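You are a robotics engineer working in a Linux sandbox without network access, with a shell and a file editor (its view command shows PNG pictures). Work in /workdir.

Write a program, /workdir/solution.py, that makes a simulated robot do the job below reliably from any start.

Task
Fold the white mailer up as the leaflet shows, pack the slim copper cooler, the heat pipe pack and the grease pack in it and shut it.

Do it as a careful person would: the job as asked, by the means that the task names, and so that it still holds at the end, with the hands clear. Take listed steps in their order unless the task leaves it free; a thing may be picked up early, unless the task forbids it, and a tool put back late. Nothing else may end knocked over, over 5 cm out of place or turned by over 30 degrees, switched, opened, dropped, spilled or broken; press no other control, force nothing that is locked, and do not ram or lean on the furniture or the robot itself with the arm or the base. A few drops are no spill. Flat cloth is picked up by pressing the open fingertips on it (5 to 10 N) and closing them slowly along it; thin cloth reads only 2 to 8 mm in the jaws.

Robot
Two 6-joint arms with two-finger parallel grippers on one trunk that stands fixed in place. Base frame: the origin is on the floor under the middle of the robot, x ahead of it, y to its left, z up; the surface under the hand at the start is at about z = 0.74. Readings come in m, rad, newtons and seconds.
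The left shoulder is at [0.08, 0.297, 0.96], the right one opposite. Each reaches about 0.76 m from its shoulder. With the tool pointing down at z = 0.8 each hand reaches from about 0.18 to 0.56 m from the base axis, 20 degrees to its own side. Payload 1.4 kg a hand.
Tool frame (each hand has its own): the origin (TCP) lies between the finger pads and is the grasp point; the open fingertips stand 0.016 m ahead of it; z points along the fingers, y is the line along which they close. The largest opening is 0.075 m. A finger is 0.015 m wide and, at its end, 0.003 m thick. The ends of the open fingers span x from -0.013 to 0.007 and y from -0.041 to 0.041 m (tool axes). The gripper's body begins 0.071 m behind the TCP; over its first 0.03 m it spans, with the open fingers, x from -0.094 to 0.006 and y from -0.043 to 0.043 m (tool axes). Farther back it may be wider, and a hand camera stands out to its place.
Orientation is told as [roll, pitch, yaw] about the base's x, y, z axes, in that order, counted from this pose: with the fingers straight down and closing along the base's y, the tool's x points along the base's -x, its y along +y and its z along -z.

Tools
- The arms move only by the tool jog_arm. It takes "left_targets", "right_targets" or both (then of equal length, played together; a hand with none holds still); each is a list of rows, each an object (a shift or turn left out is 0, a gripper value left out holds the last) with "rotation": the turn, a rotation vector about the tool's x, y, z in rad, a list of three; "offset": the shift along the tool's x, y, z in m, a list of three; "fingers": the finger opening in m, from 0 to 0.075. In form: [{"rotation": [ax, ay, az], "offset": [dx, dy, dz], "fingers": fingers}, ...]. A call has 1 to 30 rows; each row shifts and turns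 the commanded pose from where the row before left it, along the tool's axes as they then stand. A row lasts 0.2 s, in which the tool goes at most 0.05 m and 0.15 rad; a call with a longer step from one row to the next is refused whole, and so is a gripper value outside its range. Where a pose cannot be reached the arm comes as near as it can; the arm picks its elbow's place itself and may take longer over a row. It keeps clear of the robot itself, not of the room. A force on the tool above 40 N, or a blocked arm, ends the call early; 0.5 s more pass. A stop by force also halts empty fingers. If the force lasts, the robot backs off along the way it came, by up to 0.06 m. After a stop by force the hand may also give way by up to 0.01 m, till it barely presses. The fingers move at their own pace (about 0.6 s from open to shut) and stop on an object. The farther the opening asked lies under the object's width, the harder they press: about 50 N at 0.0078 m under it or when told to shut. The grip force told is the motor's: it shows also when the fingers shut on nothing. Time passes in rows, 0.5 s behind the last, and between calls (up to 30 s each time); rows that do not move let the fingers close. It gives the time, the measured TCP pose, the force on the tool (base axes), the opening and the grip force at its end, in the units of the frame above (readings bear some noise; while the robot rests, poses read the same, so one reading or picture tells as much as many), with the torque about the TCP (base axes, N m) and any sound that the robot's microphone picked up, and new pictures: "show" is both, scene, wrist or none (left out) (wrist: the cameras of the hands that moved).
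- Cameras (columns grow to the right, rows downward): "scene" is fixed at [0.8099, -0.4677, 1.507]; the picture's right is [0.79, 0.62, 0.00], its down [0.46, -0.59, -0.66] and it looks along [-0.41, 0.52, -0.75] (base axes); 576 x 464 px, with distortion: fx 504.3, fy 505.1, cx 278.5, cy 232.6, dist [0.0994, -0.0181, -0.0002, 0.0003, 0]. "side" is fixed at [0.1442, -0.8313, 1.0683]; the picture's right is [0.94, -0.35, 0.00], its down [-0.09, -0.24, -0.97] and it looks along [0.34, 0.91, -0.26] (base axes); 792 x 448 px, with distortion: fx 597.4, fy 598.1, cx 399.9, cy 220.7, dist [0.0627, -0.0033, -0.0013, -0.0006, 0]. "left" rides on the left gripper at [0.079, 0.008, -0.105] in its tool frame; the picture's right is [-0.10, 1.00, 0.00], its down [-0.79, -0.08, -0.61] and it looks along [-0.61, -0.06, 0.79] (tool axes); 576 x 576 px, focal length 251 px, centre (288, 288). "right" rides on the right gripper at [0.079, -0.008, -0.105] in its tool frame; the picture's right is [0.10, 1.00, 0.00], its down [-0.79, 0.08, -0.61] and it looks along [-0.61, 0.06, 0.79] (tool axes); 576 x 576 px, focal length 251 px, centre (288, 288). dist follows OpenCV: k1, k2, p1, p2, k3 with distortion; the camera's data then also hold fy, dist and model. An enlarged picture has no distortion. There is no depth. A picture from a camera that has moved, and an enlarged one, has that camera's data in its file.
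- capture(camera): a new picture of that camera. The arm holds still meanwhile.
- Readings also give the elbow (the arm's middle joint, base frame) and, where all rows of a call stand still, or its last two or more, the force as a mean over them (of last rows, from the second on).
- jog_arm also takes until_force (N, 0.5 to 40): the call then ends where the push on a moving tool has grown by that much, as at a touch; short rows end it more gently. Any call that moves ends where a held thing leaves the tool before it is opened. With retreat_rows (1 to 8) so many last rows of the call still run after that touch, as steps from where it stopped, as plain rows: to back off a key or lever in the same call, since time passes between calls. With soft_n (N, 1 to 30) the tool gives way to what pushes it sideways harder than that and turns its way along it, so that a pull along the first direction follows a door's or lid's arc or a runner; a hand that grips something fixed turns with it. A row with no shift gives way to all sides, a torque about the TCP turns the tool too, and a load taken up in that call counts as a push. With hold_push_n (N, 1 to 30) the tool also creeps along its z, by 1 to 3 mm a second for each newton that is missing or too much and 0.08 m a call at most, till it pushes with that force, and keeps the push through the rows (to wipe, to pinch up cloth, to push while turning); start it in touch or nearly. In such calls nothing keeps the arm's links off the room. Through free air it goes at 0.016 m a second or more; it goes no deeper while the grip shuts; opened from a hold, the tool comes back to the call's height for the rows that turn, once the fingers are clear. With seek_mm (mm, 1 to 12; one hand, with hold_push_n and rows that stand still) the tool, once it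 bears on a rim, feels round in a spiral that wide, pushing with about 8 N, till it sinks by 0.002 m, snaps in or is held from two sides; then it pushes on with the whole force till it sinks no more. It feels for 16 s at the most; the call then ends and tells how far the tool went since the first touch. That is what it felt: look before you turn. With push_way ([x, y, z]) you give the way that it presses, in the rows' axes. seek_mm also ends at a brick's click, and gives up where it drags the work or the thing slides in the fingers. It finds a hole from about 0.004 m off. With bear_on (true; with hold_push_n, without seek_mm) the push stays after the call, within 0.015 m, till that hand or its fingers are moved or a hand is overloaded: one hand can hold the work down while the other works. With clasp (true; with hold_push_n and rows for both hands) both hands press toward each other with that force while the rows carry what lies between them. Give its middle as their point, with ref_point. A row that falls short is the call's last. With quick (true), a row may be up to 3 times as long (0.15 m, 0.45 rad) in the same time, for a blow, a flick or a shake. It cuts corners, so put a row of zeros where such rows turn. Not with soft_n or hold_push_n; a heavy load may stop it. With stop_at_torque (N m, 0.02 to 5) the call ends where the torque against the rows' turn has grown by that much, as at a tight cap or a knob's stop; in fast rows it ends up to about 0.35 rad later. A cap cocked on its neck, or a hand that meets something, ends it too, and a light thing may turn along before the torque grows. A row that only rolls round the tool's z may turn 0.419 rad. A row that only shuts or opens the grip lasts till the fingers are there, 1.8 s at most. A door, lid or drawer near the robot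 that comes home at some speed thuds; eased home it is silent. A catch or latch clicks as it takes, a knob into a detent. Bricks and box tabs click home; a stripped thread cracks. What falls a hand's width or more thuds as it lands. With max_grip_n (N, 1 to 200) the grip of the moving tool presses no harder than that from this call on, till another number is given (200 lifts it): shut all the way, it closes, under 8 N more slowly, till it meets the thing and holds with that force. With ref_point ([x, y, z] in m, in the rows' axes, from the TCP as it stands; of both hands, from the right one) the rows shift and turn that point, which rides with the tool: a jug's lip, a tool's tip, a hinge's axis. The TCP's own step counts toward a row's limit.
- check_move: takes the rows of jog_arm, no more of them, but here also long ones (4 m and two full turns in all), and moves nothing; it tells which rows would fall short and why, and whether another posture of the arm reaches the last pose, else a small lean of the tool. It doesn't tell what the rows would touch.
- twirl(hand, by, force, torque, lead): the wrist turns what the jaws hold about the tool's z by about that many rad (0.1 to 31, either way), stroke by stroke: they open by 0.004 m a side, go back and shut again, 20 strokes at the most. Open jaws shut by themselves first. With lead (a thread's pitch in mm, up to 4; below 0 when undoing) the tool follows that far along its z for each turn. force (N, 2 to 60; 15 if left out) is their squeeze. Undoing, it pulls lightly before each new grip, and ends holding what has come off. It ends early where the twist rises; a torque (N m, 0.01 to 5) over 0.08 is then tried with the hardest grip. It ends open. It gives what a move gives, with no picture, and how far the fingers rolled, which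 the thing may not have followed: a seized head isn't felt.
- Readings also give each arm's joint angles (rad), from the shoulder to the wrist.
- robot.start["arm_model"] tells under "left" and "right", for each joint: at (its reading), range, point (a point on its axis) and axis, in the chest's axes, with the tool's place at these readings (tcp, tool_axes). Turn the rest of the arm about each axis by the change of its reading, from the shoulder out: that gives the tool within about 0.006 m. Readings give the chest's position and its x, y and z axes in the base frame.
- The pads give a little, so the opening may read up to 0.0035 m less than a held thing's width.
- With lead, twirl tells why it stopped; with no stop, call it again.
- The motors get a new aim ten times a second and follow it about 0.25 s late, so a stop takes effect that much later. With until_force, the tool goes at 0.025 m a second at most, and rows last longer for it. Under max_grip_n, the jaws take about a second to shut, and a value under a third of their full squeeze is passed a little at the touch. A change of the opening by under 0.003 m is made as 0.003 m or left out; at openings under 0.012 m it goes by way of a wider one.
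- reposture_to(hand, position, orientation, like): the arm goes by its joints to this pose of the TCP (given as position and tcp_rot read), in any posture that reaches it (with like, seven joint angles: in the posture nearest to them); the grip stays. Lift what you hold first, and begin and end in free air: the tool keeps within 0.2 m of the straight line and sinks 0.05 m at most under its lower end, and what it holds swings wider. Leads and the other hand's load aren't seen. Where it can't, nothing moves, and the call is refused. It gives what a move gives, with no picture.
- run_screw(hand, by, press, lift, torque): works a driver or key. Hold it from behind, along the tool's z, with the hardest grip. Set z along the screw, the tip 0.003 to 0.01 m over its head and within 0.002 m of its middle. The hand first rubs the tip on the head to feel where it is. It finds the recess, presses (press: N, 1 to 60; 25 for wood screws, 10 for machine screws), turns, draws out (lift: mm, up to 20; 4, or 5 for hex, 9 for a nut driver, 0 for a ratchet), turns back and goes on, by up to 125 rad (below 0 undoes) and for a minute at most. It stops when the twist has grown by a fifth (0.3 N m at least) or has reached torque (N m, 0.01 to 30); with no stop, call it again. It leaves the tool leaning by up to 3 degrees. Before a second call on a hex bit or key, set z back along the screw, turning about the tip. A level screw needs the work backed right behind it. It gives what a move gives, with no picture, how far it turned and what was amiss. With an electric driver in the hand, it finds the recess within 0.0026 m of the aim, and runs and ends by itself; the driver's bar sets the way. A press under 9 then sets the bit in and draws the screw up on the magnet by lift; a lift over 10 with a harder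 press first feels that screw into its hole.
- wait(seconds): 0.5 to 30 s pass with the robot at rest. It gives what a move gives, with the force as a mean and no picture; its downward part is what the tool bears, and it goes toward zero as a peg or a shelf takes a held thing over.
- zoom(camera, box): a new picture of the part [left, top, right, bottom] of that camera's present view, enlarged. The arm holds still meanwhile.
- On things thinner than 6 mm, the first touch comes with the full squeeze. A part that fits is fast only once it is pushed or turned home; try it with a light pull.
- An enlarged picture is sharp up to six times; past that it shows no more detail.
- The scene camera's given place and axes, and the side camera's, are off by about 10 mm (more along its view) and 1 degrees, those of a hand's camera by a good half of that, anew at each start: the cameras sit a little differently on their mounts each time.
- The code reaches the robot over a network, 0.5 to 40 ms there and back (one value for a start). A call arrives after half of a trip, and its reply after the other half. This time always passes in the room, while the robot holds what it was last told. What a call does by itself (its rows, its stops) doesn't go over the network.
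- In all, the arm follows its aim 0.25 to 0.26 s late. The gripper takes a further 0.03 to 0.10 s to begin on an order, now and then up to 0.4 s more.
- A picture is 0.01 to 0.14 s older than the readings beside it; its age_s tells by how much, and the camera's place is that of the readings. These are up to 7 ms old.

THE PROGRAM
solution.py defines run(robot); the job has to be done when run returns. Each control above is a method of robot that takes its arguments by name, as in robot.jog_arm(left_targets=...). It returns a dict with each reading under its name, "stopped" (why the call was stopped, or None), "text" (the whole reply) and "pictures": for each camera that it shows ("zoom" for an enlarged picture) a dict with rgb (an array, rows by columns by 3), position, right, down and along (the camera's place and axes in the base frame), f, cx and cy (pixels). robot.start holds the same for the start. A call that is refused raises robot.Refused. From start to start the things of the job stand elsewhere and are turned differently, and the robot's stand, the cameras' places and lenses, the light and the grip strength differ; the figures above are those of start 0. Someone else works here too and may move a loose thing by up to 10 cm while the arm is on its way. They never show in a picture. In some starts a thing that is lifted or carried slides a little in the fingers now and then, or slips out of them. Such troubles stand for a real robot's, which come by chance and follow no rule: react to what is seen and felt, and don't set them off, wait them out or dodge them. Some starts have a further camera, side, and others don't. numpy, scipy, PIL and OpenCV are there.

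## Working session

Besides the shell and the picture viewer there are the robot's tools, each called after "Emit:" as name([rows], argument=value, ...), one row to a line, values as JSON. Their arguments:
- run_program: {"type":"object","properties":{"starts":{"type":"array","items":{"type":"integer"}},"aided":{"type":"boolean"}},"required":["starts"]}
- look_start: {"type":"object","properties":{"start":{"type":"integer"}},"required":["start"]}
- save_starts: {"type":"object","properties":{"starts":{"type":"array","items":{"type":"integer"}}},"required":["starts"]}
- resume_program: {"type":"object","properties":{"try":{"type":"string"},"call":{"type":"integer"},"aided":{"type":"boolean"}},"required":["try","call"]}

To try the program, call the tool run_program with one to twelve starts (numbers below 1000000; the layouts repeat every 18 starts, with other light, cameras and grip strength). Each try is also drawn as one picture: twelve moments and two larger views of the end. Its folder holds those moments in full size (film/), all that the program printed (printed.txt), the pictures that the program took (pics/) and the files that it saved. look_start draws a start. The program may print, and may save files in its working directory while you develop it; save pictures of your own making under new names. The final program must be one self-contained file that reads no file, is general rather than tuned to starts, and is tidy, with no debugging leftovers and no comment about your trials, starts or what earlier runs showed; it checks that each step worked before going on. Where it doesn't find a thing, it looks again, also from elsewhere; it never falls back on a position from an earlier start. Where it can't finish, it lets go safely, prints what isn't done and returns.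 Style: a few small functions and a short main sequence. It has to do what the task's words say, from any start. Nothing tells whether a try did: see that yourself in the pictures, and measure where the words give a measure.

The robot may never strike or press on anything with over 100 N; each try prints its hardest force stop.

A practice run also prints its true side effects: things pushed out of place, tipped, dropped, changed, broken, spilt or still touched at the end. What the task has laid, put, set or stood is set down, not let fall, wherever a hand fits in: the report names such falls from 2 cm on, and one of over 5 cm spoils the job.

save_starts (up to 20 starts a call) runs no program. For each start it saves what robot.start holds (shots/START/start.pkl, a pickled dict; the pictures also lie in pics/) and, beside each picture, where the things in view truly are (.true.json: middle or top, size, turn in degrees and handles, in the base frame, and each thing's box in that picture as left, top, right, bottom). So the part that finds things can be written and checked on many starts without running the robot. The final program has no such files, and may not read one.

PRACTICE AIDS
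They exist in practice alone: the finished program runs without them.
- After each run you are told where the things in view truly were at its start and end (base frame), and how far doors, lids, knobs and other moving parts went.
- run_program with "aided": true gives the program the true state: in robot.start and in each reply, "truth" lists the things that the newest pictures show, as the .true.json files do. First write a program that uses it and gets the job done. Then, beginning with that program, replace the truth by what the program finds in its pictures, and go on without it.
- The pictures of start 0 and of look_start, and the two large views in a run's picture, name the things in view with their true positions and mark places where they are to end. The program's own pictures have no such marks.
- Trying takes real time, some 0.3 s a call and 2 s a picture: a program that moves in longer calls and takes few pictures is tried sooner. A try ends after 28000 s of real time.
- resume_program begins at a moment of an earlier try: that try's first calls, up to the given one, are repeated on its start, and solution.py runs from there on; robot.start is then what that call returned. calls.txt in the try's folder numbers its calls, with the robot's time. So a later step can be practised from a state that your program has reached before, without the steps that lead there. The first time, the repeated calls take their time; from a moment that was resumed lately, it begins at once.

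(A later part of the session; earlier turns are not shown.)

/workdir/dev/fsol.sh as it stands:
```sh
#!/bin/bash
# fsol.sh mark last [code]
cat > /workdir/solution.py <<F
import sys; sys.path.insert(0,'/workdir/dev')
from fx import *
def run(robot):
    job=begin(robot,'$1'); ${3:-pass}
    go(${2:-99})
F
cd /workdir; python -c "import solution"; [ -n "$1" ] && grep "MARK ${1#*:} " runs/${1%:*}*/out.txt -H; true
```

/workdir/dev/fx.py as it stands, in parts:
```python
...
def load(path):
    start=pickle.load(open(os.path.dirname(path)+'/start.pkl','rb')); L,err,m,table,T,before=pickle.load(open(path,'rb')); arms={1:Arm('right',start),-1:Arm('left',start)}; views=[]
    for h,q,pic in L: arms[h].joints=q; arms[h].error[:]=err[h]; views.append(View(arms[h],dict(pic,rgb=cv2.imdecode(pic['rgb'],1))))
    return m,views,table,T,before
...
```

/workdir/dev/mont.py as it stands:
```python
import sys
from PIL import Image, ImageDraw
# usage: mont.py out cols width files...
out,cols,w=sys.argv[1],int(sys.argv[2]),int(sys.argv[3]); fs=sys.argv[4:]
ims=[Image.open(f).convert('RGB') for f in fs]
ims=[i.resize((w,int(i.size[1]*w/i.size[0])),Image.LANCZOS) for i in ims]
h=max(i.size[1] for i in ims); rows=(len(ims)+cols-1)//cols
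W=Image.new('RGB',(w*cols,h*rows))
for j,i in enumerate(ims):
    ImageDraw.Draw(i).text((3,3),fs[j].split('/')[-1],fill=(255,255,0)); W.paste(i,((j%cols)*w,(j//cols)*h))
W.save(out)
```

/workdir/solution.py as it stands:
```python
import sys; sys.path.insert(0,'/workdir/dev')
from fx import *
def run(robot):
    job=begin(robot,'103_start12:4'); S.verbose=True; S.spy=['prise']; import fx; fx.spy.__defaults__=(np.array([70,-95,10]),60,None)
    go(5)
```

Emit:
run_program(starts=[12,10,17,5,13,14], aided=true)

```text
start 12: the program ran to its end; ended at 696 s after 706 calls; force stops 0; side effects: none; picture: runs/103_start12/film.png
truly, at the start (base frame, m): white mailer middle [0.473, -0.092, 0.741], turned 5.0 degrees; slim copper cooler middle [0.35, 0.232, 0.748], turned 120.0 degrees; white mailer inside top [0.473, -0.088, 0.743], turned 5.0 degrees; heat pipe pack middle [0.487, -0.336, 0.748], turned 19.0 degrees; grease pack middle [0.586, 0.291, 0.748], turned -166.0 degrees; white mailer left wall top middle [0.309, -0.106, 0.741], turned to -0.0 degrees (shut 90.0, open 0.0); white mailer left outer wall middle [0.346, -0.103, 0.741], turned to -0.0 degrees (shut 90.0, open 0.0); white mailer left inner wall middle [0.272, -0.109, 0.741], turned to -0.0 degrees (shut 90.0, open 0.0); white mailer left lid wing middle [0.352, 0.078, 0.741], turned to 0.0 degrees (shut 90.0, open 0.0); white mailer left front ear middle [0.366, -0.19, 0.741], turned to -0.0 degrees (shut 90.0, open 0.0); white mailer left back ear middle [0.351, -0.013, 0.741], turned to 0.0 degrees (shut 90.0, open 0.0); white mailer lid middle [0.459, 0.087, 0.741], turned to -0.0 degrees (shut 90.0, open 0.0); white mailer tuck flap middle [0.452, 0.172,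 0.741], turned to -0.0 degrees (shut 90.0, open 0.0); white mailer front wall middle [0.48, -0.182, 0.741], turned to 0.0 degrees (shut 90.0, open 0.0); white mailer back wall middle [0.466, -0.002, 0.741], turned to -0.0 degrees (shut 90.0, open 0.0); white mailer right lid wing middle [0.565, 0.095, 0.741], turned to 0.0 degrees (shut 90.0, open 0.0)
truly, at the end (base frame, m): white mailer middle [0.355, 0.0, 0.742], turned -92.0 degrees; slim copper cooler middle [0.426, 0.397, 0.748], turned -180.0 degrees; white mailer inside top [0.359, 0.0, 0.743], turned -92.0 degrees; heat pipe pack middle [0.487, -0.336, 0.748], turned 19.0 degrees; grease pack middle [0.586, 0.291, 0.748], turned -166.0 degrees; white mailer right inner wall middle [0.35, -0.201, 0.748], turned to 11.1 degrees (shut 90.0, open 0.0); white mailer left inner wall middle [0.361, 0.201, 0.748], turned to 10.4 degrees (shut 90.0, open 0.0); white mailer right wall top middle [0.351, -0.165, 0.742], turned to 0.3 degrees (shut 90.0, open 0.0); white mailer left wall top middle [0.36, 0.165, 0.742], turned to 0.3 degrees (shut 90.0, open 0.0); white mailer right outer wall middle [0.352, -0.127, 0.742], turned to -0.0 degrees (shut 90.0, open 0.0); white mailer left outer wall middle [0.359, 0.127, 0.742], turned to 0.0 degrees (shut 90.0, open 0.0); white mailer right front ear middle [0.263, -0.113, 0.742], turned to 0.5 degrees (shut 90.0, open 0.0); white mailer left front ear middle [0.269, 0.117, 0.742], turned to 0.1 degrees (shut 90.0, open 0.0); white mailer right back ear middle [0.442, -0.092, 0.767], turned to 91.4 degrees (shut 90.0, open 0.0); white mailer left back ear middle [0.447, 0.087, 0.767], turned to 91.2 degrees (shut 90.0, open 0.0); white mailer right lid wing middle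 [0.532, -0.112, 0.742], turned to 0.1 degrees (shut 90.0, open 0.0)
truly, parts that move: white mailer left wall top turns from 90 (shut) to 0 (open) degrees: -0 at the start, -2.8 to 1.7 on the way, 0.3 at the end; white mailer left outer wall turns from 90 (shut) to 0 (open) degrees: -0 at the start, -0.1 to -0 on the way, 0 at the end; white mailer left inner wall turns from 90 (shut) to 0 (open) degrees: -0 at the start, -0 to 29.6 on the way, 10.4 at the end; white mailer left lid wing turns from 90 (shut) to 0 (open) degrees: 0 at the start, 0 to 0 on the way, 0 at the end; white mailer left front ear turns from 90 (shut) to 0 (open) degrees: -0 at the start, -0 to 0.1 on the way, 0.1 at the end; white mailer left back ear turns from 90 (shut) to 0 (open) degrees: 0 at the start, 0 to 156.5 on the way, 91.2 at the end; white mailer lid turns from 90 (shut) to 0 (open) degrees: -0 at the start, -0 to -0 on the way, 0 at the end; white mailer tuck flap turns from 90 (shut) to 0 (open) degrees: -0 at the start, -0 to -0 on the way, 0 at the end

start 10: the program ran to its end; ended at 594 s after 596 calls; force stops 0; side effects: none; picture: runs/103_start10/film.png
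truly, at the start (base frame, m): white mailer middle [0.441, 0.051, 0.741], turned -139.0 degrees; slim copper cooler middle [0.525, 0.319, 0.748], turned 169.0 degrees; white mailer inside top [0.443, 0.048, 0.743], turned -139.0 degrees; heat pipe pack middle [0.5, -0.34, 0.748], turned -53.0 degrees; grease pack middle [0.369, 0.236, 0.748], turned 60.0 degrees; white mailer right inner wall middle [0.289, -0.082, 0.741], turned to 0.0 degrees (shut 90.0, open 0.0); white mailer right wall top middle [0.317, -0.058, 0.741], turned to -0.0 degrees (shut 90.0, open 0.0); white mailer right outer wall middle [0.345, -0.033, 0.741], turned to -0.0 degrees (shut 90.0, open 0.0); white mailer right front ear middle [0.295, 0.042, 0.741], turned to -0.0 degrees (shut 90.0, open 0.0); white mailer right back ear middle [0.413, -0.092, 0.741], turned to 0.0 degrees (shut 90.0, open 0.0); white mailer front wall middle [0.381, 0.119, 0.741], turned to 0.0 degrees (shut 90.0, open 0.0); white mailer left front ear middle [0.468, 0.194, 0.741], turned to -0.0 degrees (shut 90.0, open 0.0); white mailer back wall middle [0.5, -0.017, 0.741], turned to -0.0 degrees (shut 90.0, open 0.0); white mailer right lid wing middle [0.479, -0.155, 0.741], turned to 0.0 degrees (shut 90.0, open 0.0); white mailer left outer wall middle [0.536, 0.135, 0.741], turned to -0.0 degrees (shut 90.0, open 0.0); white mailer left wall top middle [0.564, 0.16, 0.741], turned to 0.0 degrees (shut 90.0, open 0.0)
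truly, at the end (base frame, m): white mailer middle [0.364, -0.003, 0.742], turned -92.0 degrees; slim copper cooler middle [0.525, 0.319, 0.748], turned 169.0 degrees; white mailer inside top [0.368, -0.003, 0.743], turned -92.0 degrees; heat pipe pack middle [0.5, -0.34, 0.748], turned -53.0 degrees; grease pack middle [0.426, 0.436, 0.748], turned -180.0 degrees; white mailer right inner wall middle [0.358, -0.204, 0.748], turned to 10.7 degrees (shut 90.0, open 0.0); white mailer left inner wall middle [0.371, 0.198, 0.748], turned to 10.5 degrees (shut 90.0, open 0.0); white mailer right wall top middle [0.359, -0.168, 0.742], turned to 0.1 degrees (shut 90.0, open 0.0); white mailer left wall top middle [0.369, 0.162, 0.742], turned to 0.0 degrees (shut 90.0, open 0.0); white mailer right outer wall middle [0.36, -0.131, 0.742], turned to 0.0 degrees (shut 90.0, open 0.0); white mailer left outer wall middle [0.368, 0.124, 0.742], turned to -0.0 degrees (shut 90.0, open 0.0); white mailer left front ear middle [0.281, 0.115, 0.753], turned to 0.0 degrees (shut 90.0, open 0.0); white mailer right front ear middle [0.273, -0.115, 0.753], turned to 0.3 degrees (shut 90.0, open 0.0); white mailer right back ear middle [0.45, -0.095, 0.767], turned to 92.0 degrees (shut 90.0, open 0.0); white mailer left back ear middle [0.456, 0.083, 0.767], turned to 92.6 degrees (shut 90.0, open 0.0); white mailer front wall middle [0.276, 0.0, 0.753], turned to 20.2 degrees (shut 90.0, open 0.0)
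truly, parts that move: white mailer right inner wall turns from 90 (shut) to 0 (open) degrees: 0 at the start, 0 to 30 on the way, 10.7 at the end; white mailer right wall top turns from 90 (shut) to 0 (open) degrees: -0 at the start, -0.1 to 2.1 on the way, 0.1 at the end; white mailer right outer wall turns from 90 (shut) to 0 (open) degrees: -0 at the start, -0 to 0.1 on the way, 0 at the end; white mailer right front ear turns from 90 (shut) to 0 (open) degrees: -0 at the start, -0 to 0.3 on the way, 0.3 at the end; white mailer right back ear turns from 90 (shut) to 0 (open) degrees: 0 at the start, 0 to 157.8 on the way, 92 at the end; white mailer front wall turns from 90 (shut) to 0 (open) degrees: 0 at the start, 0 to 42.5 on the way, 20.2 at the end; white mailer left front ear turns from 90 (shut) to 0 (open) degrees: -0 at the start, -0 to -0 on the way, 0 at the end; white mailer back wall turns from 90 (shut) to 0 (open) degrees: -0 at the start, -0.8 to -0 on the way, -0 at the end

start 17: the program ran to its end; ended at 1367 s after 1400 calls; force stops 0; side effects: none; picture: runs/103_start17/film.png
truly, at the start (base frame, m): white mailer middle [0.329, -0.156, 0.741], turned -36.0 degrees; slim copper cooler middle [0.306, 0.162, 0.748], turned -31.0 degrees; white mailer inside top [0.331, -0.153, 0.743], turned -36.0 degrees; heat pipe pack middle [0.315, -0.38, 0.748], turned 13.0 degrees; grease pack middle [0.549, 0.224, 0.748], turned 176.0 degrees; white mailer right front ear middle [0.37, -0.296, 0.741], turned to -0.0 degrees (shut 90.0, open 0.0); white mailer left lid wing middle [0.346, 0.052, 0.741], turned to 0.0 degrees (shut 90.0, open 0.0); white mailer front wall middle [0.276, -0.229, 0.741], turned to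 0.0 degrees (shut 90.0, open 0.0); white mailer left back ear middle [0.287, -0.016, 0.741], turned to 0.0 degrees (shut 90.0, open 0.0); white mailer right outer wall middle [0.432, -0.23, 0.741], turned to -0.0 degrees (shut 90.0, open 0.0); white mailer right wall top middle [0.463, -0.252, 0.741], turned to 0.0 degrees (shut 90.0, open 0.0); white mailer right inner wall middle [0.492, -0.274, 0.741], turned to 0.0 degrees (shut 90.0, open 0.0); white mailer left wall top middle [0.195, -0.06, 0.741], turned to -0.0 degrees (shut 90.0, open 0.0); white mailer left inner wall middle [0.165, -0.038, 0.741], turned to -0.0 degrees (shut 90.0, open 0.0); white mailer left outer wall middle [0.225, -0.082, 0.741], turned to -0.0 degrees (shut 90.0, open 0.0); white mailer right back ear middle [0.474, -0.151, 0.741], turned to 0.0 degrees (shut 90.0, open 0.0)
truly, at the end (base frame, m): white mailer middle [0.27, 0.52, 0.741], turned -85.0 degrees; slim copper cooler middle [0.279, 0.48, 0.751], turned -85.0 degrees; white mailer inside top [0.273, 0.52, 0.743], turned -85.0 degrees; heat pipe pack middle [0.266, 0.499, 0.767], turned 95.0 degrees; grease pack middle [0.273, 0.51, 0.783], turned 95.0 degrees; white mailer right lid wing middle [0.312, 0.441, 0.866], turned to 88.6 degrees (shut 90.0, open 0.0); white mailer tuck flap middle [0.307, 0.523, 0.935], turned to 62.7 degrees (shut 90.0, open 0.0); white mailer right wall top middle [0.278, 0.43, 0.809], turned to 91.6 degrees (shut 90.0, open 0.0); white mailer lid middle [0.33, 0.525, 0.864], turned to -3.6 degrees (shut 90.0, open 0.0); white mailer right outer wall middle [0.278, 0.427, 0.776], turned to 89.6 degrees (shut 90.0, open 0.0); white mailer right inner wall middle [0.277, 0.434, 0.776],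 turned to 87.7 degrees (shut 90.0, open 0.0); white mailer right back ear middle [0.309, 0.433, 0.774], turned to 89.5 degrees (shut 90.0, open 0.0); white mailer right front ear middle [0.246, 0.427, 0.774], turned to 89.5 degrees (shut 90.0, open 0.0); white mailer left lid wing middle [0.297, 0.605, 0.866], turned to 89.7 degrees (shut 90.0, open 0.0); white mailer back wall middle [0.326, 0.525, 0.776], turned to 89.7 degrees (shut 90.0, open 0.0); white mailer front wall middle [0.213, 0.515, 0.775], turned to 89.5 degrees (shut 90.0, open 0.0)
truly, parts that move: white mailer right front ear turns from 90 (shut) to 0 (open) degrees: -0 at the start, -33 to 149.8 on the way, 89.5 at the end; white mailer left lid wing turns from 90 (shut) to 0 (open) degrees: 0 at the start, -0.3 to 154.7 on the way, 89.7 at the end; white mailer front wall turns from 90 (shut) to 0 (open) degrees: 0 at the start, 0 to 148.4 on the way, 89.5 at the end; white mailer left back ear turns from 90 (shut) to 0 (open) degrees: 0 at the start, 0 to 159.6 on the way, 89.5 at the end; white mailer right outer wall turns from 90 (shut) to 0 (open) degrees: -0 at the start, -0 to 90.4 on the way, 89.6 at the end; white mailer right wall top turns from 90 (shut) to 0 (open) degrees: 0 at the start, -0.2 to 94.3 on the way, 91.6 at the end; white mailer right inner wall turns from 90 (shut) to 0 (open) degrees: 0 at the start, 0 to 111 on the way, 87.7 at the end; white mailer left wall top turns from 90 (shut) to 0 (open) degrees: -0 at the start, -0.1 to 99.5 on the way, 88.8 at the end

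start 5: the program ran to its end; ended at 856 s after 873 calls; force stops 0; side effects: none; picture: runs/103_start5/film.png
truly, at the start (base frame, m): white mailer middle [0.392, 0.032, 0.741], turned -93.0 degrees; slim copper cooler middle [0.448, 0.376, 0.748], turned 29.0 degrees; white mailer inside top [0.396, 0.032, 0.743], turned -93.0 degrees; heat pipe pack middle [0.497, -0.26, 0.748], turned 36.0 degrees; grease pack middle [0.65, 0.385, 0.748], turned -63.0 degrees; white mailer front wall middle [0.301, 0.036, 0.741], turned to 0.0 degrees (shut 90.0, open 0.0); white mailer right front ear middle [0.297, -0.079, 0.741], turned to -0.0 degrees (shut 90.0, open 0.0); white mailer right outer wall middle [0.385, -0.095, 0.741], turned to -0.0 degrees (shut 90.0, open 0.0); white mailer left front ear middle [0.308, 0.151, 0.741], turned to -0.0 degrees (shut 90.0, open 0.0); white mailer right wall top middle [0.384, -0.133, 0.741], turned to 0.0 degrees (shut 90.0, open 0.0); white mailer left inner wall middle [0.401, 0.233, 0.741], turned to 0.0 degrees (shut 90.0, open 0.0); white mailer left wall top middle [0.4, 0.197, 0.741], turned to 0.0 degrees (shut 90.0, open 0.0); white mailer left outer wall middle [0.398, 0.159, 0.741], turned to -0.0 degrees (shut 90.0, open 0.0); white mailer right inner wall middle [0.382, -0.169, 0.741], turned to 0.0 degrees (shut 90.0, open 0.0); white mailer back wall middle [0.482, 0.028, 0.741], turned to -0.0 degrees (shut 90.0, open 0.0); white mailer right back ear middle [0.475, -0.087, 0.741], turned to 0.0 degrees (shut 90.0, open 0.0)
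truly, at the end (base frame, m): white mailer middle [0.372, -0.002, 0.741], turned -92.0 degrees; slim copper cooler middle [0.448, 0.376, 0.748], turned 29.0 degrees; white mailer inside top [0.376, -0.002, 0.743], turned -92.0 degrees; heat pipe pack middle [0.497, -0.26, 0.748], turned 36.0 degrees; grease pack middle [0.65, 0.385, 0.748], turned -63.0 degrees; white mailer right wall top middle [0.369, -0.092, 0.809], turned to 93.1 degrees (shut 90.0, open 0.0); white mailer right lid wing middle [0.443, -0.086, 0.868], turned to 90.1 degrees (shut 90.0, open 0.0); white mailer right outer wall middle [0.369, -0.095, 0.776], turned to 89.6 degrees (shut 90.0, open 0.0); white mailer right front ear middle [0.338, -0.091, 0.774], turned to 89.5 degrees (shut 90.0, open 0.0); white mailer right inner wall middle [0.37, -0.088, 0.776], turned to 86.3 degrees (shut 90.0, open 0.0); white mailer right back ear middle [0.401, -0.093, 0.775], turned to 89.5 degrees (shut 90.0, open 0.0); white mailer left outer wall middle [0.375, 0.092, 0.776], turned to 89.6 degrees (shut 90.0, open 0.0); white mailer left back ear middle [0.406, 0.087, 0.775], turned to 89.5 degrees (shut 90.0, open 0.0); white mailer left wall top middle [0.375, 0.088, 0.809], turned to 93.8 degrees (shut 90.0, open 0.0); white mailer left inner wall middle [0.374, 0.084, 0.776], turned to 85.6 degrees (shut 90.0, open 0.0); white mailer left front ear middle [0.343, 0.089, 0.774], turned to 89.5 degrees (shut 90.0, open 0.0)
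truly, parts that move: white mailer front wall turns from 90 (shut) to 0 (open) degrees: 0 at the start, 0 to 159 on the way, 89.5 at the end; white mailer right front ear turns from 90 (shut) to 0 (open) degrees: -0 at the start, -70.9 to 154.1 on the way, 89.5 at the end; white mailer right outer wall turns from 90 (shut) to 0 (open) degrees: -0 at the start, -0 to 90.7 on the way, 89.6 at the end; white mailer left front ear turns from 90 (shut) to 0 (open) degrees: -0 at the start, -70.9 to 148.8 on the way, 89.5 at the end; white mailer right wall top turns from 90 (shut) to 0 (open) degrees: 0 at the start, -0.2 to 94.1 on the way, 93.1 at the end; white mailer left inner wall turns from 90 (shut) to 0 (open) degrees: 0 at the start, 0 to 107.3 on the way, 85.6 at the end; white mailer left wall top turns from 90 (shut) to 0 (open) degrees: 0 at the start, -0.1 to 99 on the way, 93.8 at the end; white mailer left outer wall turns from 90 (shut) to 0 (open) degrees: -0 at the start, -0 to 90.4 on the way, 89.6 at the end

start 13: the program ran to its end; ended at 1121 s after 1142 calls; force stops 0; side effects: none; picture: runs/103_start13/film.png
truly, at the start (base frame, m): white mailer middle [0.37, -0.059, 0.741], turned -86.0 degrees; slim copper cooler middle [0.502, 0.341, 0.748], turned -69.0 degrees; white mailer inside top [0.374, -0.059, 0.743], turned -86.0 degrees; heat pipe pack middle [0.608, -0.358, 0.748], turned -146.0 degrees; grease pack middle [0.648, 0.148, 0.748], turned -78.0 degrees; white mailer right outer wall middle [0.378, -0.186, 0.741], turned to -0.0 degrees (shut 90.0, open 0.0); white mailer right wall top middle [0.381, -0.224, 0.741], turned to 0.0 degrees (shut 90.0, open 0.0); white mailer right front ear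 middle [0.289, -0.18, 0.741], turned to -0.0 degrees (shut 90.0, open 0.0); white mailer right inner wall middle [0.383, -0.26, 0.741], turned to 0.0 degrees (shut 90.0, open 0.0); white mailer right back ear middle [0.467, -0.168, 0.741], turned to 0.0 degrees (shut 90.0, open 0.0); white mailer front wall middle [0.28, -0.065, 0.741], turned to -0.0 degrees (shut 90.0, open 0.0); white mailer back wall middle [0.461, -0.053, 0.741], turned to -0.0 degrees (shut 90.0, open 0.0); white mailer right lid wing middle [0.556, -0.155, 0.741], turned to 0.0 degrees (shut 90.0, open 0.0); white mailer lid middle [0.549, -0.048, 0.741], turned to -0.0 degrees (shut 90.0, open 0.0); white mailer left front ear middle [0.274, 0.05, 0.741], turned to -0.0 degrees (shut 90.0, open 0.0); white mailer left outer wall middle [0.362, 0.068, 0.741], turned to -0.0 degrees (shut 90.0, open 0.0)
truly, at the end (base frame, m): white mailer middle [0.371, -0.006, 0.741], turned -89.0 degrees; slim copper cooler middle [0.369, -0.006, 0.751], turned 92.0 degrees; white mailer inside top [0.375, -0.006, 0.743], turned -89.0 degrees; heat pipe pack middle [0.361, -0.009, 0.767], turned -89.0 degrees; grease pack middle [0.361, -0.007, 0.783], turned -89.0 degrees; white mailer right wall top middle [0.373, -0.096, 0.809], turned to 93.0 degrees (shut 90.0, open 0.0); white mailer left wall top middle [0.37, 0.085, 0.809], turned to 93.1 degrees (shut 90.0, open 0.0); white mailer right front ear middle [0.341, -0.096, 0.774], turned to 89.5 degrees (shut 90.0, open 0.0); white mailer right lid wing middle [0.374, -0.087, 0.782], turned to 91.4 degrees (shut 90.0, open 0.0); white mailer left front ear middle [0.338, 0.084, 0.774], turned to 89.5 degrees (shut 90.0, open 0.0); white mailer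 left lid wing middle [0.372, 0.076, 0.782], turned to 90.2 degrees (shut 90.0, open 0.0); white mailer right outer wall middle [0.373, -0.099, 0.776], turned to 89.6 degrees (shut 90.0, open 0.0); white mailer left outer wall middle [0.37, 0.088, 0.776], turned to 89.6 degrees (shut 90.0, open 0.0); white mailer right inner wall middle [0.373, -0.092, 0.776], turned to 86.4 degrees (shut 90.0, open 0.0); white mailer left inner wall middle [0.37, 0.081, 0.776], turned to 86.3 degrees (shut 90.0, open 0.0); white mailer lid middle [0.372, -0.006, 0.807], turned to 91.5 degrees (shut 90.0, open 0.0)
truly, parts that move: white mailer right outer wall turns from 90 (shut) to 0 (open) degrees: -0 at the start, -0 to 90.5 on the way, 89.6 at the end; white mailer right wall top turns from 90 (shut) to 0 (open) degrees: 0 at the start, -0.2 to 95.9 on the way, 93 at the end; white mailer right front ear turns from 90 (shut) to 0 (open) degrees: -0 at the start, -69.3 to 151.3 on the way, 89.5 at the end; white mailer right inner wall turns from 90 (shut) to 0 (open) degrees: 0 at the start, 0 to 110.4 on the way, 86.4 at the end; white mailer right back ear turns from 90 (shut) to 0 (open) degrees: 0 at the start, 0 to 157 on the way, 89.5 at the end; white mailer front wall turns from 90 (shut) to 0 (open) degrees: -0 at the start, -0 to 158.5 on the way, 89.4 at the end; white mailer back wall turns from 90 (shut) to 0 (open) degrees: -0 at the start, -0.9 to 91.1 on the way, 90.9 at the end; white mailer right lid wing turns from 90 (shut) to 0 (open) degrees: 0 at the start, 0 to 156.9 on the way, 91.4 at the end

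start 14: the program ran to its end; ended at 778 s after 829 calls; force stops 1, the hardest at 44 N; side effects: none; picture: runs/103_start14/film.png
truly, at the start (base frame, m): white mailer middle [0.329, 0.082, 0.741], turned -99.0 degrees; slim copper cooler middle [0.627, 0.226, 0.748], turned 80.0 degrees; white mailer inside top [0.333, 0.082, 0.743], turned -99.0 degrees; heat pipe pack middle [0.615, -0.246, 0.748], turned 95.0 degrees; grease pack middle [0.481, 0.334, 0.748], turned -166.0 degrees; white mailer right outer wall middle [0.309, -0.044, 0.741], turned to -0.0 degrees (shut 90.0, open 0.0); white mailer right wall top middle [0.304, -0.08, 0.741], turned to 0.0 degrees (shut 90.0, open 0.0); white mailer right front ear middle [0.223, -0.017, 0.741], turned to -0.0 degrees (shut 90.0, open 0.0); white mailer right inner wall middle [0.298, -0.117, 0.741], turned to 0.0 degrees (shut 90.0, open 0.0); white mailer right back ear middle [0.399, -0.045, 0.741], turned to 0.0 degrees (shut 90.0, open 0.0); white mailer front wall middle [0.24, 0.096, 0.741], turned to 0.0 degrees (shut 90.0, open 0.0); white mailer back wall middle [0.419, 0.068, 0.741], turned to -0.0 degrees (shut 90.0, open 0.0); white mailer right lid wing middle [0.49, -0.051, 0.741], turned to 0.0 degrees (shut 90.0, open 0.0); white mailer lid middle [0.507, 0.055, 0.741], turned to -0.0 degrees (shut 90.0, open 0.0); white mailer left front ear middle [0.259, 0.21, 0.741], turned to -0.0 degrees (shut 90.0, open 0.0); white mailer left outer wall middle [0.349, 0.208, 0.741], turned to -0.0 degrees (shut 90.0, open 0.0)
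truly, at the end (base frame, m): white mailer middle [0.439, -0.064, 0.749], turned -83.0 degrees; slim copper cooler middle [0.627, 0.226, 0.748], turned 80.0 degrees; white mailer inside top [0.443, -0.064, 0.75], turned -83.0 degrees; heat pipe pack middle [0.616, -0.247, 0.748], turned 94.0 degrees; grease pack middle [0.481, 0.334, 0.748], turned -166.0 degrees; white mailer front wall middle [0.387, -0.071, 0.789], turned to 89.3 degrees (shut 90.0, open 0.0); white mailer right front ear middle [0.422, -0.158, 0.785], turned to 87.9 degrees (shut 90.0, open 0.0); white mailer right inner wall middle [0.462, -0.183, 0.82], turned to 70.1 degrees (shut 90.0, open 0.0); white mailer left front ear middle [0.4, 0.026, 0.785], turned to 79.2 degrees (shut 90.0, open 0.0); white mailer left inner wall middle [0.416, 0.135, 0.755], turned to 10.1 degrees (shut 90.0, open 0.0); white mailer right wall top middle [0.462, -0.208, 0.796], turned to 30.7 degrees (shut 90.0, open 0.0); white mailer left wall top middle [0.419, 0.099, 0.749], turned to 0.0 degrees (shut 90.0, open 0.0); white mailer right outer wall middle [0.456, -0.182, 0.771], turned to 41.2 degrees (shut 90.0, open 0.0); white mailer left outer wall middle [0.424, 0.062, 0.749], turned to -0.0 degrees (shut 90.0, open 0.0); white mailer left back ear middle [0.515, 0.042, 0.766], turned to 73.6 degrees (shut 90.0, open 0.0); white mailer right back ear middle [0.538, -0.15, 0.766], turned to 73.6 degrees (shut 90.0, open 0.0)
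truly, parts that move: white mailer right outer wall turns from 90 (shut) to 0 (open) degrees: -0 at the start, -0.2 to 91.4 on the way, 41.2 at the end; white mailer right wall top turns from 90 (shut) to 0 (open) degrees: 0 at the start, -0.1 to 61.6 on the way, 30.7 at the end; white mailer right front ear turns from 90 (shut) to 0 (open) degrees: -0 at the start, -70.1 to 151 on the way, 87.9 at the end; white mailer right inner wall turns from 90 (shut) to 0 (open) degrees: 0 at the start, 0 to 124.4 on the way, 70.1 at the end; white mailer right back ear turns from 90 (shut) to 0 (open) degrees: 0 at the start, 0 to 156.8 on the way, 73.6 at the end; white mailer front wall turns from 90 (shut) to 0 (open) degrees: 0 at the start, 0 to 158.7 on the way, 89.3 at the end; white mailer back wall turns from 90 (shut) to 0 (open) degrees: -0 at the start, -0.5 to 85.7 on the way, 7.2 at the end; white mailer right lid wing turns from 90 (shut) to 0 (open) degrees: 0 at the start, 0 to 0.7 on the way, 0.7 at the end
```

```bash
cd /workdir/dev; python su.py 103
```

```text
103_start10 t 421 cmin 148 tint {}
  strokes 5 finds 7 t 216 at [ -0.8 368.7 -0.7] err [-0.8 2.7 0.3] c=104 edge 276.0
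  TROUBLE ('the card would not stay folded',) <fold_front_wall:1274 work_at:1165>
  FAILED fold the front wall Trouble('the card would not stay folded') ['fold_front_wall:1274', 'work_at:1165']
    n10 t=456 inspect at [1.7 362.9 -1.4] err [-0.3 1.9 -0.4] c=154
    n11 t=490 inspect at [2.1 364.6 -1.7] err [-0.9 1.6 0.3] c=156
    n12 t=525 inspect at [2.3 366.2 -1.7] err [-0.7 2.2 0.3] c=156
    n13 t=560 inspect at [2.5 365.7 -1.8] err [-0.5 2.7 0.2] F=5/3 c=157
    n14 t=594 inspect at [2. 366.6 -1.8] err [-1. 2.6 0.2] F=20/19 c=157
  last n14 t=594 inspect at [2. 366.6 -1.8] err [-1. 2.6 0.2] F=20/19 c=157
103_start12 t 523 cmin 137 tint {}
  strokes 7 finds 7 t 253 at [ 0.2 369.9 0.7] err [-3.8 6.9 0.7] c=112 edge 280.0
    n06 t=358 inspect at [-0.5 367.3 0.9] err [-3.5 6.3 0.9] c=144
    n07 t=390 inspect at [-0.4 366.5 -0.1] err [-3.4 6.5 0.9] be-=12/13 c=144
    n08 t=426 inspect at [-0.3 367. -0.1] err [-3.3 7. 0.9] be-=91/92 c=152
    n10 t=490 inspect at [-2.9 365.5 0.2] err [-2.9 6.5 0.2] i-=5/3 c=144
    n11 t=523 inspect at [-4.3 365.4 0.1] err [-3.3 7.4 0.1] i-=10/10 c=140
  TROUBLE ('the card would not stay folded',) <fold_front_wall:1274 work_at:1165>
  FAILED fold the front wall Trouble('the card would not stay folded') ['fold_front_wall:1274', 'work_at:1165']
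    n12 t=558 inspect at [-4. 364.4 0.1] err [-3. 7.4 0.1] c=140
    n13 t=592 inspect at [-4. 364.2 -0.1] err [-3. 7.2 0.9] c=142
    n14 t=627 inspect at [-3.9 364.6 -0.4] err [-2.9 7.6 0.6] c=141
    n15 t=661 inspect at [-3.7 363.5 -0.7] err [-3.7 7.5 0.3] c=140
    n16 t=696 inspect at [-3.6 362.7 -1.1] err [-3.6 7.7 0.9] c=144
  last n16 t=696 inspect at [-3.6 362.7 -1.1] err [-3.6 7.7 0.9] c=144
103_start13 t 1120 cmin 65 tint 4774 1911 1105 {'Fl': '56', 'w+': '92', 'w-': '90', 'L': '-40'}
  strokes 1 finds 11 t 200 at [ 7.8 367.6 -0. ] err [-2.2 -2.4 -0. ] c=105 edge 268.0
    n12 t=438 inspect at [9.8 362.3 1.3] err [-2.2 -2.7 0.3] F=5/4 c=152
    n13 t=473 inspect at [10.1 362.3 0.9] err [-1.9 -2.7 -0.1] F=19/18 c=151
    n14 t=516 inspect at [10.4 363.5 1.8] err [-1.6 -2.5 -0.2] F=92/92 fe+=-36/-35 fe-=-36/-35 c=169
  n30  off [('L', '92', '83')]
  DONE
  last n30 t=1120 inspect at [4.4 369. 0.8] err [-1.6 -2. -0.2] L=92/83 c=179
103_start14 t 587 cmin 82 tint {}
  strokes 2 finds 6 t 129 at [ 4.3 369.2 0.6] err [-0.7 -0.8 -0.4] c=127 edge 220.0
    n03 t=165 inspect at [3.5 368.2 1.2] err [-1.5 -1.8 0.2] c=177
    n04 t=196 inspect at [4.7 367. 2.1] err [-1.3 -2. 0.1] be+=12/12 c=176
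    n05 t=231 inspect at [5.1 368. 2.1] err [-0.9 -1. 0.1] be+=92/93 c=182
    n10 t=398 inspect at [7.5 365.6 -0.2] err [-0.5 -1.4 -0.2] c=183
    n11 t=434 inspect at [9.1 365.1 -0.2] err [-0.9 -0.9 -0.2] F=3/2 c=183
    n12 t=471 inspect at [9.6 364. -0.6] err [-0.4 -1. 0.4] F=16/15 c=172
    n13 t=513 inspect at [10. 365.5 0.4] err [-1. -1.5 0.4] F=92/92 fe+=-37/-36 fe-=-37/-36 c=158
  STOP stopped in row 9 (right hand): the held thing left the tool <fold_side:1434 work_at:1155 action:1425 roll:1399> [-1.0, 0.1, 3.6] [1.0, 0.3, 3.2]
  TROUBLE ('stopped in row 9 (right hand): the force on the tool passed its limit at 44 N (the readings are from.. stop)',) <fold_side:1434 work_at:1155 action:1427 straddle:1406 after_stop:423>
  n17  off [('fe-', '71', '87')]
  STOP stopped in row 10 (right hand): the held thing left the tool <fold_side:1434 work_at:1155 action:1421 steady_for:1412 raise_back_wall:1335> [-1.0, -0.2, -0.2] [-0.7, 0.1, 0.8]
  TROUBLE ('the jaws missed the card',) <fold_side:1434 work_at:1155 action:1421 steady_for:1412 raise_back_wall:1328 pinch:1301>
  n18  off [('fe-', '71', '87')]
  TROUBLE ('the mailer is out of reach',) <fold_side:1434 work_at:1160 slide_into_place:985 stroke_toward:966>
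  FAILED fold the back wall and the right side Trouble('the mailer is out of reach') ['fold_side:1434', 'work_at:1160', 'slide_into_place:985', 'stroke_toward:966']
    n16 t=636 inspect at [7. 377.5 1.9] err [-1. 0.5 -0.1] B=85/84 be-=88/91 c=82
    n17 t=696 inspect at [6.7 388.1 7.7] err [-1.3 0.1 0.7] F=83/83 be+=81/86 be-=83/81 fe-=71/87 i+=71/56 o+=49/47 t+=31/65 c=90
    n18 t=738 inspect at [-23.7 325.6 -11.8] err [-3.7 -14.4 0.2] be+=73/75 be-=73/74 fe-=71/87 i+=71/56 i-=10/24 o+=42/46 t+=31/64 c=
  last n18 t=738 inspect at [-23.7 325.6 -11.8] err [-3.7 -14.4 0.2] be+=73/75 be-=73/74 fe-=71/87 i+=71/56 i-=10/24 
103_start17 t 1169 cmin 55 tint 6247 1773 1405 {'Fl': '55', 'w+': '89', 'w-': '90', 'L': '-38'}
  strokes 4 finds 7 t 192 at [ -1.1 363.6 1.6] err [ 1.9 -9.4 -0.4] c=101 edge 164.0
    n04 t=227 inspect at [-1.2 363.9 2.8] err [1.8 -10.1 -0.2] c=160
    n05 t=259 inspect at [-2.3 363.5 3.5] err [1.7 -9.5 -0.5] c=160
    n06 t=289 inspect at [-1.6 362.8 4.5] err [1.4 -10.2 -0.5] be+=13/12 c=162
    n07 t=325 inspect at [-1.2 363.5 4.5] err [1.8 -9.5 -0.5] be+=91/93 c=167
  n15  off [('fe+', '-14', '-49')]
    n12 t=493 inspect at [2.6 358.4 2.5] err [2.6 -9.6 -0.5] c=186
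    n13 t=530 inspect at [4.5 356.2 2.3] err [2.5 -9.8 -0.7] c=189
    n14 t=569 inspect at [7.3 354.5 2.3] err [2.3 -9.5 0.3] F=6/6 c=188
    n15 t=612 inspect at [8. 357.3 3.4] err [2. -8.7 -0.6] F=86/86 fe+=-14/-49 fe-=-14/-14 c=158
  n24  off [('Fl', '55', '111')]
  n26  off [('Fl', '55', '111')]
  n28  off [('Fl', '55', '112')]
  n30  off [('Fl', '55', '119')]
  n31  off [('Fl', '52', '100')]
  TROUBLE ('the hand is held up',) <shut:1564 work_at:1155 action:1556 tuck_in:1547>
  TROUBLE ('the hand is held up',) <shut:1564 work_at:1155 action:1556 tuck_in:1547>
  TROUBLE ('the mailer was lost from sight',) <shut:1564 work_at:1158 inspect:876>
  n33  off [('B', '90', '102'), ('F', '90', '112'), ('L', '-4', '-13'), ('w-', '90', '69')]
  FAILED shut the lid Trouble('the mailer was lost from sight') ['shut:1564', 'work_at:1158', 'g:47', 'inspect:876']
    n31 t=1236 inspect at [17.4 366.4 -2.2] err [3.4 -8.6 -0.2] Fl=52/100 c=128
    n32 t=1297 inspect at [17. 367.2 -2.1] err [3. -7.8 -0.1] Fl=76/77 L=-5/-3 c=124
    n33 t=1367 inspect at [-3. 720.1 -0.3] err [517. 450.1 -5.3] B=90/102 F=90/112 Fl=63/65 L=-4/-13 w-=90/69 c=73
  last n33 t=1367 inspect at [-3. 720.1 -0.3] err [517. 450.1 -5.3] B=90/102 F=90/112 Fl=63/65 L=-4/-13 w-=90/69 c=73
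103_start5 t 796 cmin 56 tint {'Fl': '56', 'w+': '90', 'w-': '91', 'L': '-39'}
  strokes 2 finds 6 t 128 at [ -0.9 367.6 0.6] err [-1.9 -2.4 0.6] c=104 edge 220.0
  TROUBLE ('the slim copper cooler could not be picked up',) <pack:1129 pick:1076>
  FAILED pack the slim copper cooler Trouble('the slim copper cooler could not be picked up') ['pack:1129', 'pick:1076']
    find slim c v1 s=0.38 [-376.5 420.5 -4.5] err [-0.5 -27.5 56.5]
    find slim c v1 s=0.43 [-375. 435. 118.5] err [1. -13. -0.5]
    find slim c v1 s=0.32 [-373. 412.5 9.] err [3. -35.5 70.]
    find slim c v1 s=0.49 [-375.5 437.5 120.] err [0.5 -10.5 1.]
    find slim c v1 s=0.26 [-380. 417.5 164.] err [-4. -30.5 45.]
    find slim c v1 s=0.33 [-377. 441.5 118.5] err [-1. -6.5 -0.5]
    find slim c v1 s=0.37 [-379.5 423.5 165.5] err [-3.5 -24.5 46.5]
    find slim c v1 s=0.38 [-377.5 441.5 120.] err [-1.5 -6.5 1.]
    find slim c v1 s=0.32 [-377. 420. 167.] err [-1. -28. 48.]
    find slim c v1 s=0.31 [-378.5 442.5 120.] err [-2.5 -5.5 1.]
  last n19 t=796 inspect at [2.2 369.3 -0.8] err [0.2 -2.7 1.2] Fl=56/52 L=-39/-36 c=106
```

```bash
cd /workdir/dev; ./fsol.sh "103_start12:4" 5 "S.verbose=True; S.spy=['prise']; import fx; fx.spy.__defaults__=(np.array([70,-95,10]),60,None)"; python - <<'E'
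import pickle
for s in (10,12,13,14,17,5):
    st=pickle.load(open(f'/workdir/runs/103_start{s}/start.pkl','rb')); print(s,{k:[round(float(x),2) for x in v['position']] for k,v in st['pictures'].items() if k in('scene','side')})
E
```

```text
runs/103_start12/out.txt:--- MARK 4 call 561 t 523 F 16 cpu 56 (loosen the left side)
10 {'scene': [0.23, -0.5, 1.59], 'side': [0.17, -0.82, 1.06]}
12 {'scene': [0.34, -0.73, 1.36], 'side': [0.21, -1.52, 1.38]}
13 {'scene': [-0.02, 0.48, 1.67], 'side': [0.03, -0.81, 1.14]}
14 {'scene': [1.14, 0.53, 1.39], 'side': [-0.12, 0.85, 1.28]}
17 {'scene': [0.24, 0.59, 1.41], 'side': [0.11, -0.86, 1.12]}
5 {'scene': [0.89, 0.5, 1.53], 'side': [-0.05, 0.76, 1.17]}
```

```bash
cd /workdir/dev; ./fsol.sh "103_start10:4" 5 "S.verbose=True; S.spy=['prise']; import fx; fx.spy.__defaults__=(np.array([70,-95,15]),60,None)"
```

```text
runs/103_start10/out.txt:--- MARK 4 call 451 t 421 F 16 cpu 45 (loosen the left side)
```

Emit:
resume_program(try="103_start10", call=451, aided=true)

```text
start 10: the program ran to its end; ended at 602 s after 175 calls; force stops 0; side effects: none; picture: runs/104_start10/film.png
truly, at the start (base frame, m): white mailer middle [0.441, 0.051, 0.741], turned -139.0 degrees; slim copper cooler middle [0.525, 0.319, 0.748], turned 169.0 degrees; white mailer inside top [0.443, 0.048, 0.743], turned -139.0 degrees; heat pipe pack middle [0.5, -0.34, 0.748], turned -53.0 degrees; grease pack middle [0.369, 0.236, 0.748], turned 60.0 degrees; white mailer right inner wall middle [0.289, -0.082, 0.741], turned to 0.0 degrees (shut 90.0, open 0.0); white mailer right wall top middle [0.317, -0.058, 0.741], turned to -0.0 degrees (shut 90.0, open 0.0); white mailer right outer wall middle [0.345,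 -0.033, 0.741], turned to -0.0 degrees (shut 90.0, open 0.0); white mailer right front ear middle [0.295, 0.042, 0.741], turned to -0.0 degrees (shut 90.0, open 0.0); white mailer right back ear middle [0.413, -0.092, 0.741], turned to 0.0 degrees (shut 90.0, open 0.0); white mailer front wall middle [0.381, 0.119, 0.741], turned to 0.0 degrees (shut 90.0, open 0.0); white mailer left front ear middle [0.468, 0.194, 0.741], turned to -0.0 degrees (shut 90.0, open 0.0); white mailer back wall middle [0.5, -0.017, 0.741], turned to -0.0 degrees (shut 90.0, open 0.0); white mailer right lid wing middle [0.479, -0.155, 0.741], turned to 0.0 degrees (shut 90.0, open 0.0); white mailer left outer wall middle [0.536, 0.135, 0.741], turned to -0.0 degrees (shut 90.0, open 0.0); white mailer left wall top middle [0.564, 0.16, 0.741], turned to 0.0 degrees (shut 90.0, open 0.0)
truly, at the end (base frame, m): white mailer middle [0.369, -0.003, 0.742], turned -91.0 degrees; slim copper cooler middle [0.525, 0.319, 0.748], turned 169.0 degrees; white mailer inside top [0.373, -0.003, 0.743], turned -91.0 degrees; heat pipe pack middle [0.5, -0.34, 0.748], turned -53.0 degrees; grease pack middle [0.426, 0.436, 0.748], turned -180.0 degrees; white mailer right inner wall middle [0.364, -0.204, 0.748], turned to 10.7 degrees (shut 90.0, open 0.0); white mailer left inner wall middle [0.374, 0.198, 0.748], turned to 10.5 degrees (shut 90.0, open 0.0); white mailer right wall top middle [0.365, -0.168, 0.742], turned to 0.1 degrees (shut 90.0, open 0.0); white mailer left wall top middle [0.373, 0.162, 0.742], turned to 0.0 degrees (shut 90.0, open 0.0); white mailer right outer wall middle [0.366, -0.13, 0.742], turned to 0.0 degrees (shut 90.0, open 0.0); white mailer left outer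 wall middle [0.372, 0.125, 0.742], turned to 0.0 degrees (shut 90.0, open 0.0); white mailer left front ear middle [0.282, 0.114, 0.742], turned to 0.1 degrees (shut 90.0, open 0.0); white mailer right front ear middle [0.277, -0.116, 0.742], turned to 0.2 degrees (shut 90.0, open 0.0); white mailer right back ear middle [0.456, -0.094, 0.767], turned to 92.0 degrees (shut 90.0, open 0.0); white mailer left back ear middle [0.46, 0.084, 0.767], turned to 92.6 degrees (shut 90.0, open 0.0); white mailer front wall middle [0.279, -0.001, 0.742], turned to 0.0 degrees (shut 90.0, open 0.0)
truly, parts that move: white mailer right inner wall turns from 90 (shut) to 0 (open) degrees: 0 at the start, 0 to 30 on the way, 10.7 at the end; white mailer right wall top turns from 90 (shut) to 0 (open) degrees: -0 at the start, -0.1 to 2.1 on the way, 0.1 at the end; white mailer right outer wall turns from 90 (shut) to 0 (open) degrees: -0 at the start, -0 to -0 on the way, 0 at the end; white mailer right front ear turns from 90 (shut) to 0 (open) degrees: -0 at the start, -0 to 0.2 on the way, 0.2 at the end; white mailer right back ear turns from 90 (shut) to 0 (open) degrees: 0 at the start, 0 to 157.8 on the way, 92 at the end; white mailer front wall turns from 90 (shut) to 0 (open) degrees: 0 at the start, 0 to 0.1 on the way, 0 at the end; white mailer left front ear turns from 90 (shut) to 0 (open) degrees: -0 at the start, -0 to 0.1 on the way, 0.1 at the end; white mailer back wall turns from 90 (shut) to 0 (open) degrees: -0 at the start, -0.1 to -0 on the way, -0 at the end
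```

```bash
cd /workdir/dev; cut -c1-200 ../runs/104_start10/out.txt | grep -v overfold | sed 's/  */ /g' | head -44
```

```text
 R [ 70. -130. 8.] e [ 1.3 -0.3 -1. ] F [-0. -1. -5.] w 68.0 M [ -0. 180. -120.] rot [-0.1 -0.2 -0.1] prise:1188>
 >> e01 | [ 2. 361. -1.] prise:1188>
 R [ 70. -130. -15.] e [ 3. -2.3 9.4] F [ 4. -7. 11.] w 67.8 M [ 500. 70. -160.] rot [ 0.8 -1.1 0.1] prise:1189>
 >> e02 | [ 2. 361. -1.] prise:1189>
 R [ 70. -130. -15.] e [ 2.2 0.1 11. ] F [ 4. -5. 12.] w 55.7 M [ 370. 110. -110.] rot [ 0.6 -1.3 0.2] prise:1197>
 >> e03 | [ 2. 361. -1.] prise:1197>
 R [ 72. -68. -14.] e [-0.3 3.2 14.7] F [ 5. -5. 7.] w 41.0 M [290. -60. -40.] rot [ 0.4 0.2 -0.3] prise:1200>
 >> e04 | [ 2. 360. -2.] prise:1200>
 R [ 72. -68. 10.] e [ 1.5 -3.8 -0.1] F [-2. 2. -3.] w 67.0 M [ -20. -60. -100.] rot [-1.6 -0.1 -0.4] prise:1204>
 >> e05 | [ 2. 361. -1.] prise:1204>
 R [ 72. -68. 105.] e [-1. -0.8 -1.6] F [-5. 6. -0.] w 67.0 M [-150. -30. 130.] rot [-0.4 0.3 0.2] prise:1205>
 >> e06 | [ 2. 361. -1.] prise:1205>
 n07 t=455 inspect at [ 1.5 363. -1.4] err [-0.5 2. -0.4] c=150
 R [ 70. -130. 8.] e [-2.8 1.2 0.4] F [ 2. -2. -4.] w 68.0 M [ 30. 110. 100.] rot [0.2 0.4 0.3] prise:1188>
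 >> e08 | [ 2. 361. -1.] prise:1188>
 R [ 70. -130. -15.] e [ 1.1 -0.1 9.3] F [ 5. -8. 10.] w 67.8 M [ 470. 80. -140.] rot [ 0.8 -1.1 0.1] prise:1189>
 >> e09 | [ 2. 364. -2.] prise:1189>
 R [ 70. -130. -15.] e [ 0.9 1.4 10.6] F [ 3. -5. 10.] w 54.7 M [ 350. 70. -110.] rot [ 0.8 -1.2 0.1] prise:1197>
 >> e10 | [ 2. 363. -2.] prise:1197>
 R [ 71. -67. -14.] e [-0.6 5.3 14.1] F [ 5. -6. 8.] w 38.6 M [290. -20. -50.] rot [ 0.7 0.2 -0.5] prise:1200>
 >> e11 | [ 2. 362. -2.] prise:1200>
 R [ 71. -67. 10.] e [ 0.9 -3.7 0.1] F [-1. 1. -3.] w 67.5 M [ -30. -70. -100.] rot [-1.7 0.1 -0.8] prise:1204>
 >> e12 | [ 3. 363. -1.] prise:1204>
 R [ 71. -67. 105.] e [-1.7 -1.5 -1.1] F [-6. 4. -1.] w 67.5 M [-160. -10. 110.] rot [-0.3 0.4 0.5] prise:1205>
 >> e13 | [ 3. 363. -1.] prise:1205>
 n14 t=492 inspect at [ 1.9 365.5 -1.4] err [-1.1 2.5 -0.4] c=156
 R [ 70. -130. 8.] e [-0.2 1. -0.9] F [ 0. -3. -4.] w 67.5 M [ 20. 170. -100.] rot [ 0. 0.1 -0.1] prise:1188>
 >> e15 | [ 3. 363. -1.] prise:1188>
 R [ 70. -130. -15.] e [ 1.7 -0.7 8.9] F [ 5. -7. 11.] w 67.4 M [ 540. 80. -130.] rot [ 1. -1.1 0.1] prise:1189>
 >> e16 | [ 3. 363. -1.] prise:1189>
 R [ 70. -130. -15.] e [ 1.1 1.6 11. ] F [ 3. -5. 11.] w 57.0 M [350. 100. -70.] rot [ 0.6 -1.2 0.1] prise:1197>
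 >> e17 | [ 3. 364. -2.] prise:1197>
 R [ 71. -66. -14.] e [-0.3 2.2 14. ] F [ 6. -8. 8.] w 40.6 M [300. -40. -30.] rot [ 0. -0.2 -0.6] prise:1200>
 >> e18 | [ 2. 363. -2.] prise:1200>
 R [ 71. -66. 10.] e [-1.5 -0.2 1.1] F [-4. 4. -3.] w 67.5 M [ 40. -100. -100.] rot [-0.6 0.4 -0.5] prise:1204>
 >> e19 | [ 3. 366. -1.] prise:1204>
 R [ 71. -66. 105.] e [-1.9 -0.9 0.2] F [-5. 6. 1.] w 67.5 M [-190. -30. 120.] rot [-0.2 0.5 0.3] prise:1205>
 >> e20 | [ 3. 366. -1.] prise:1205>
 n21 t=528 inspect at [ 1.6 367.9 -1.4] err [-1.4 1.9 -0.4] c=157
 R [ 70. -130. 8.] e [-1.1 0.5 -0.1] F [ 2. -2. -4.] w 67.5 M [-20. 150. 60.] rot [ 0.1 0.2 -0. ] prise:1188>
 >> e22 | [ 3. 366. -1.] prise:1188>
 R [ 70. -130. -15.] e [ 0.8 -1.5 9.6] F [ 4. -9. 11.] w 67.4 M [ 500. 110. -140.] rot [ 0.8 -1.3 -0.1] prise:1189>
 >> e23 | [ 3. 366. -1.] prise:1189>
 R [ 70. -130. -15.] e [ 0.9 1.4 10.4] F [ 3. -7. 11.] w 57.6 M [420. 120. -80.] rot [ 1. -1.1 0.2] prise:1197>
```

```bash
cd /workdir/dev; R=../runs/104_start10; python mont.py ../pics/m.png 3 500 $R/e02.png $R/e03.png $R/e04.png $R/e09.png $R/e10.png $R/e11.png
```

```text
(no output)
```

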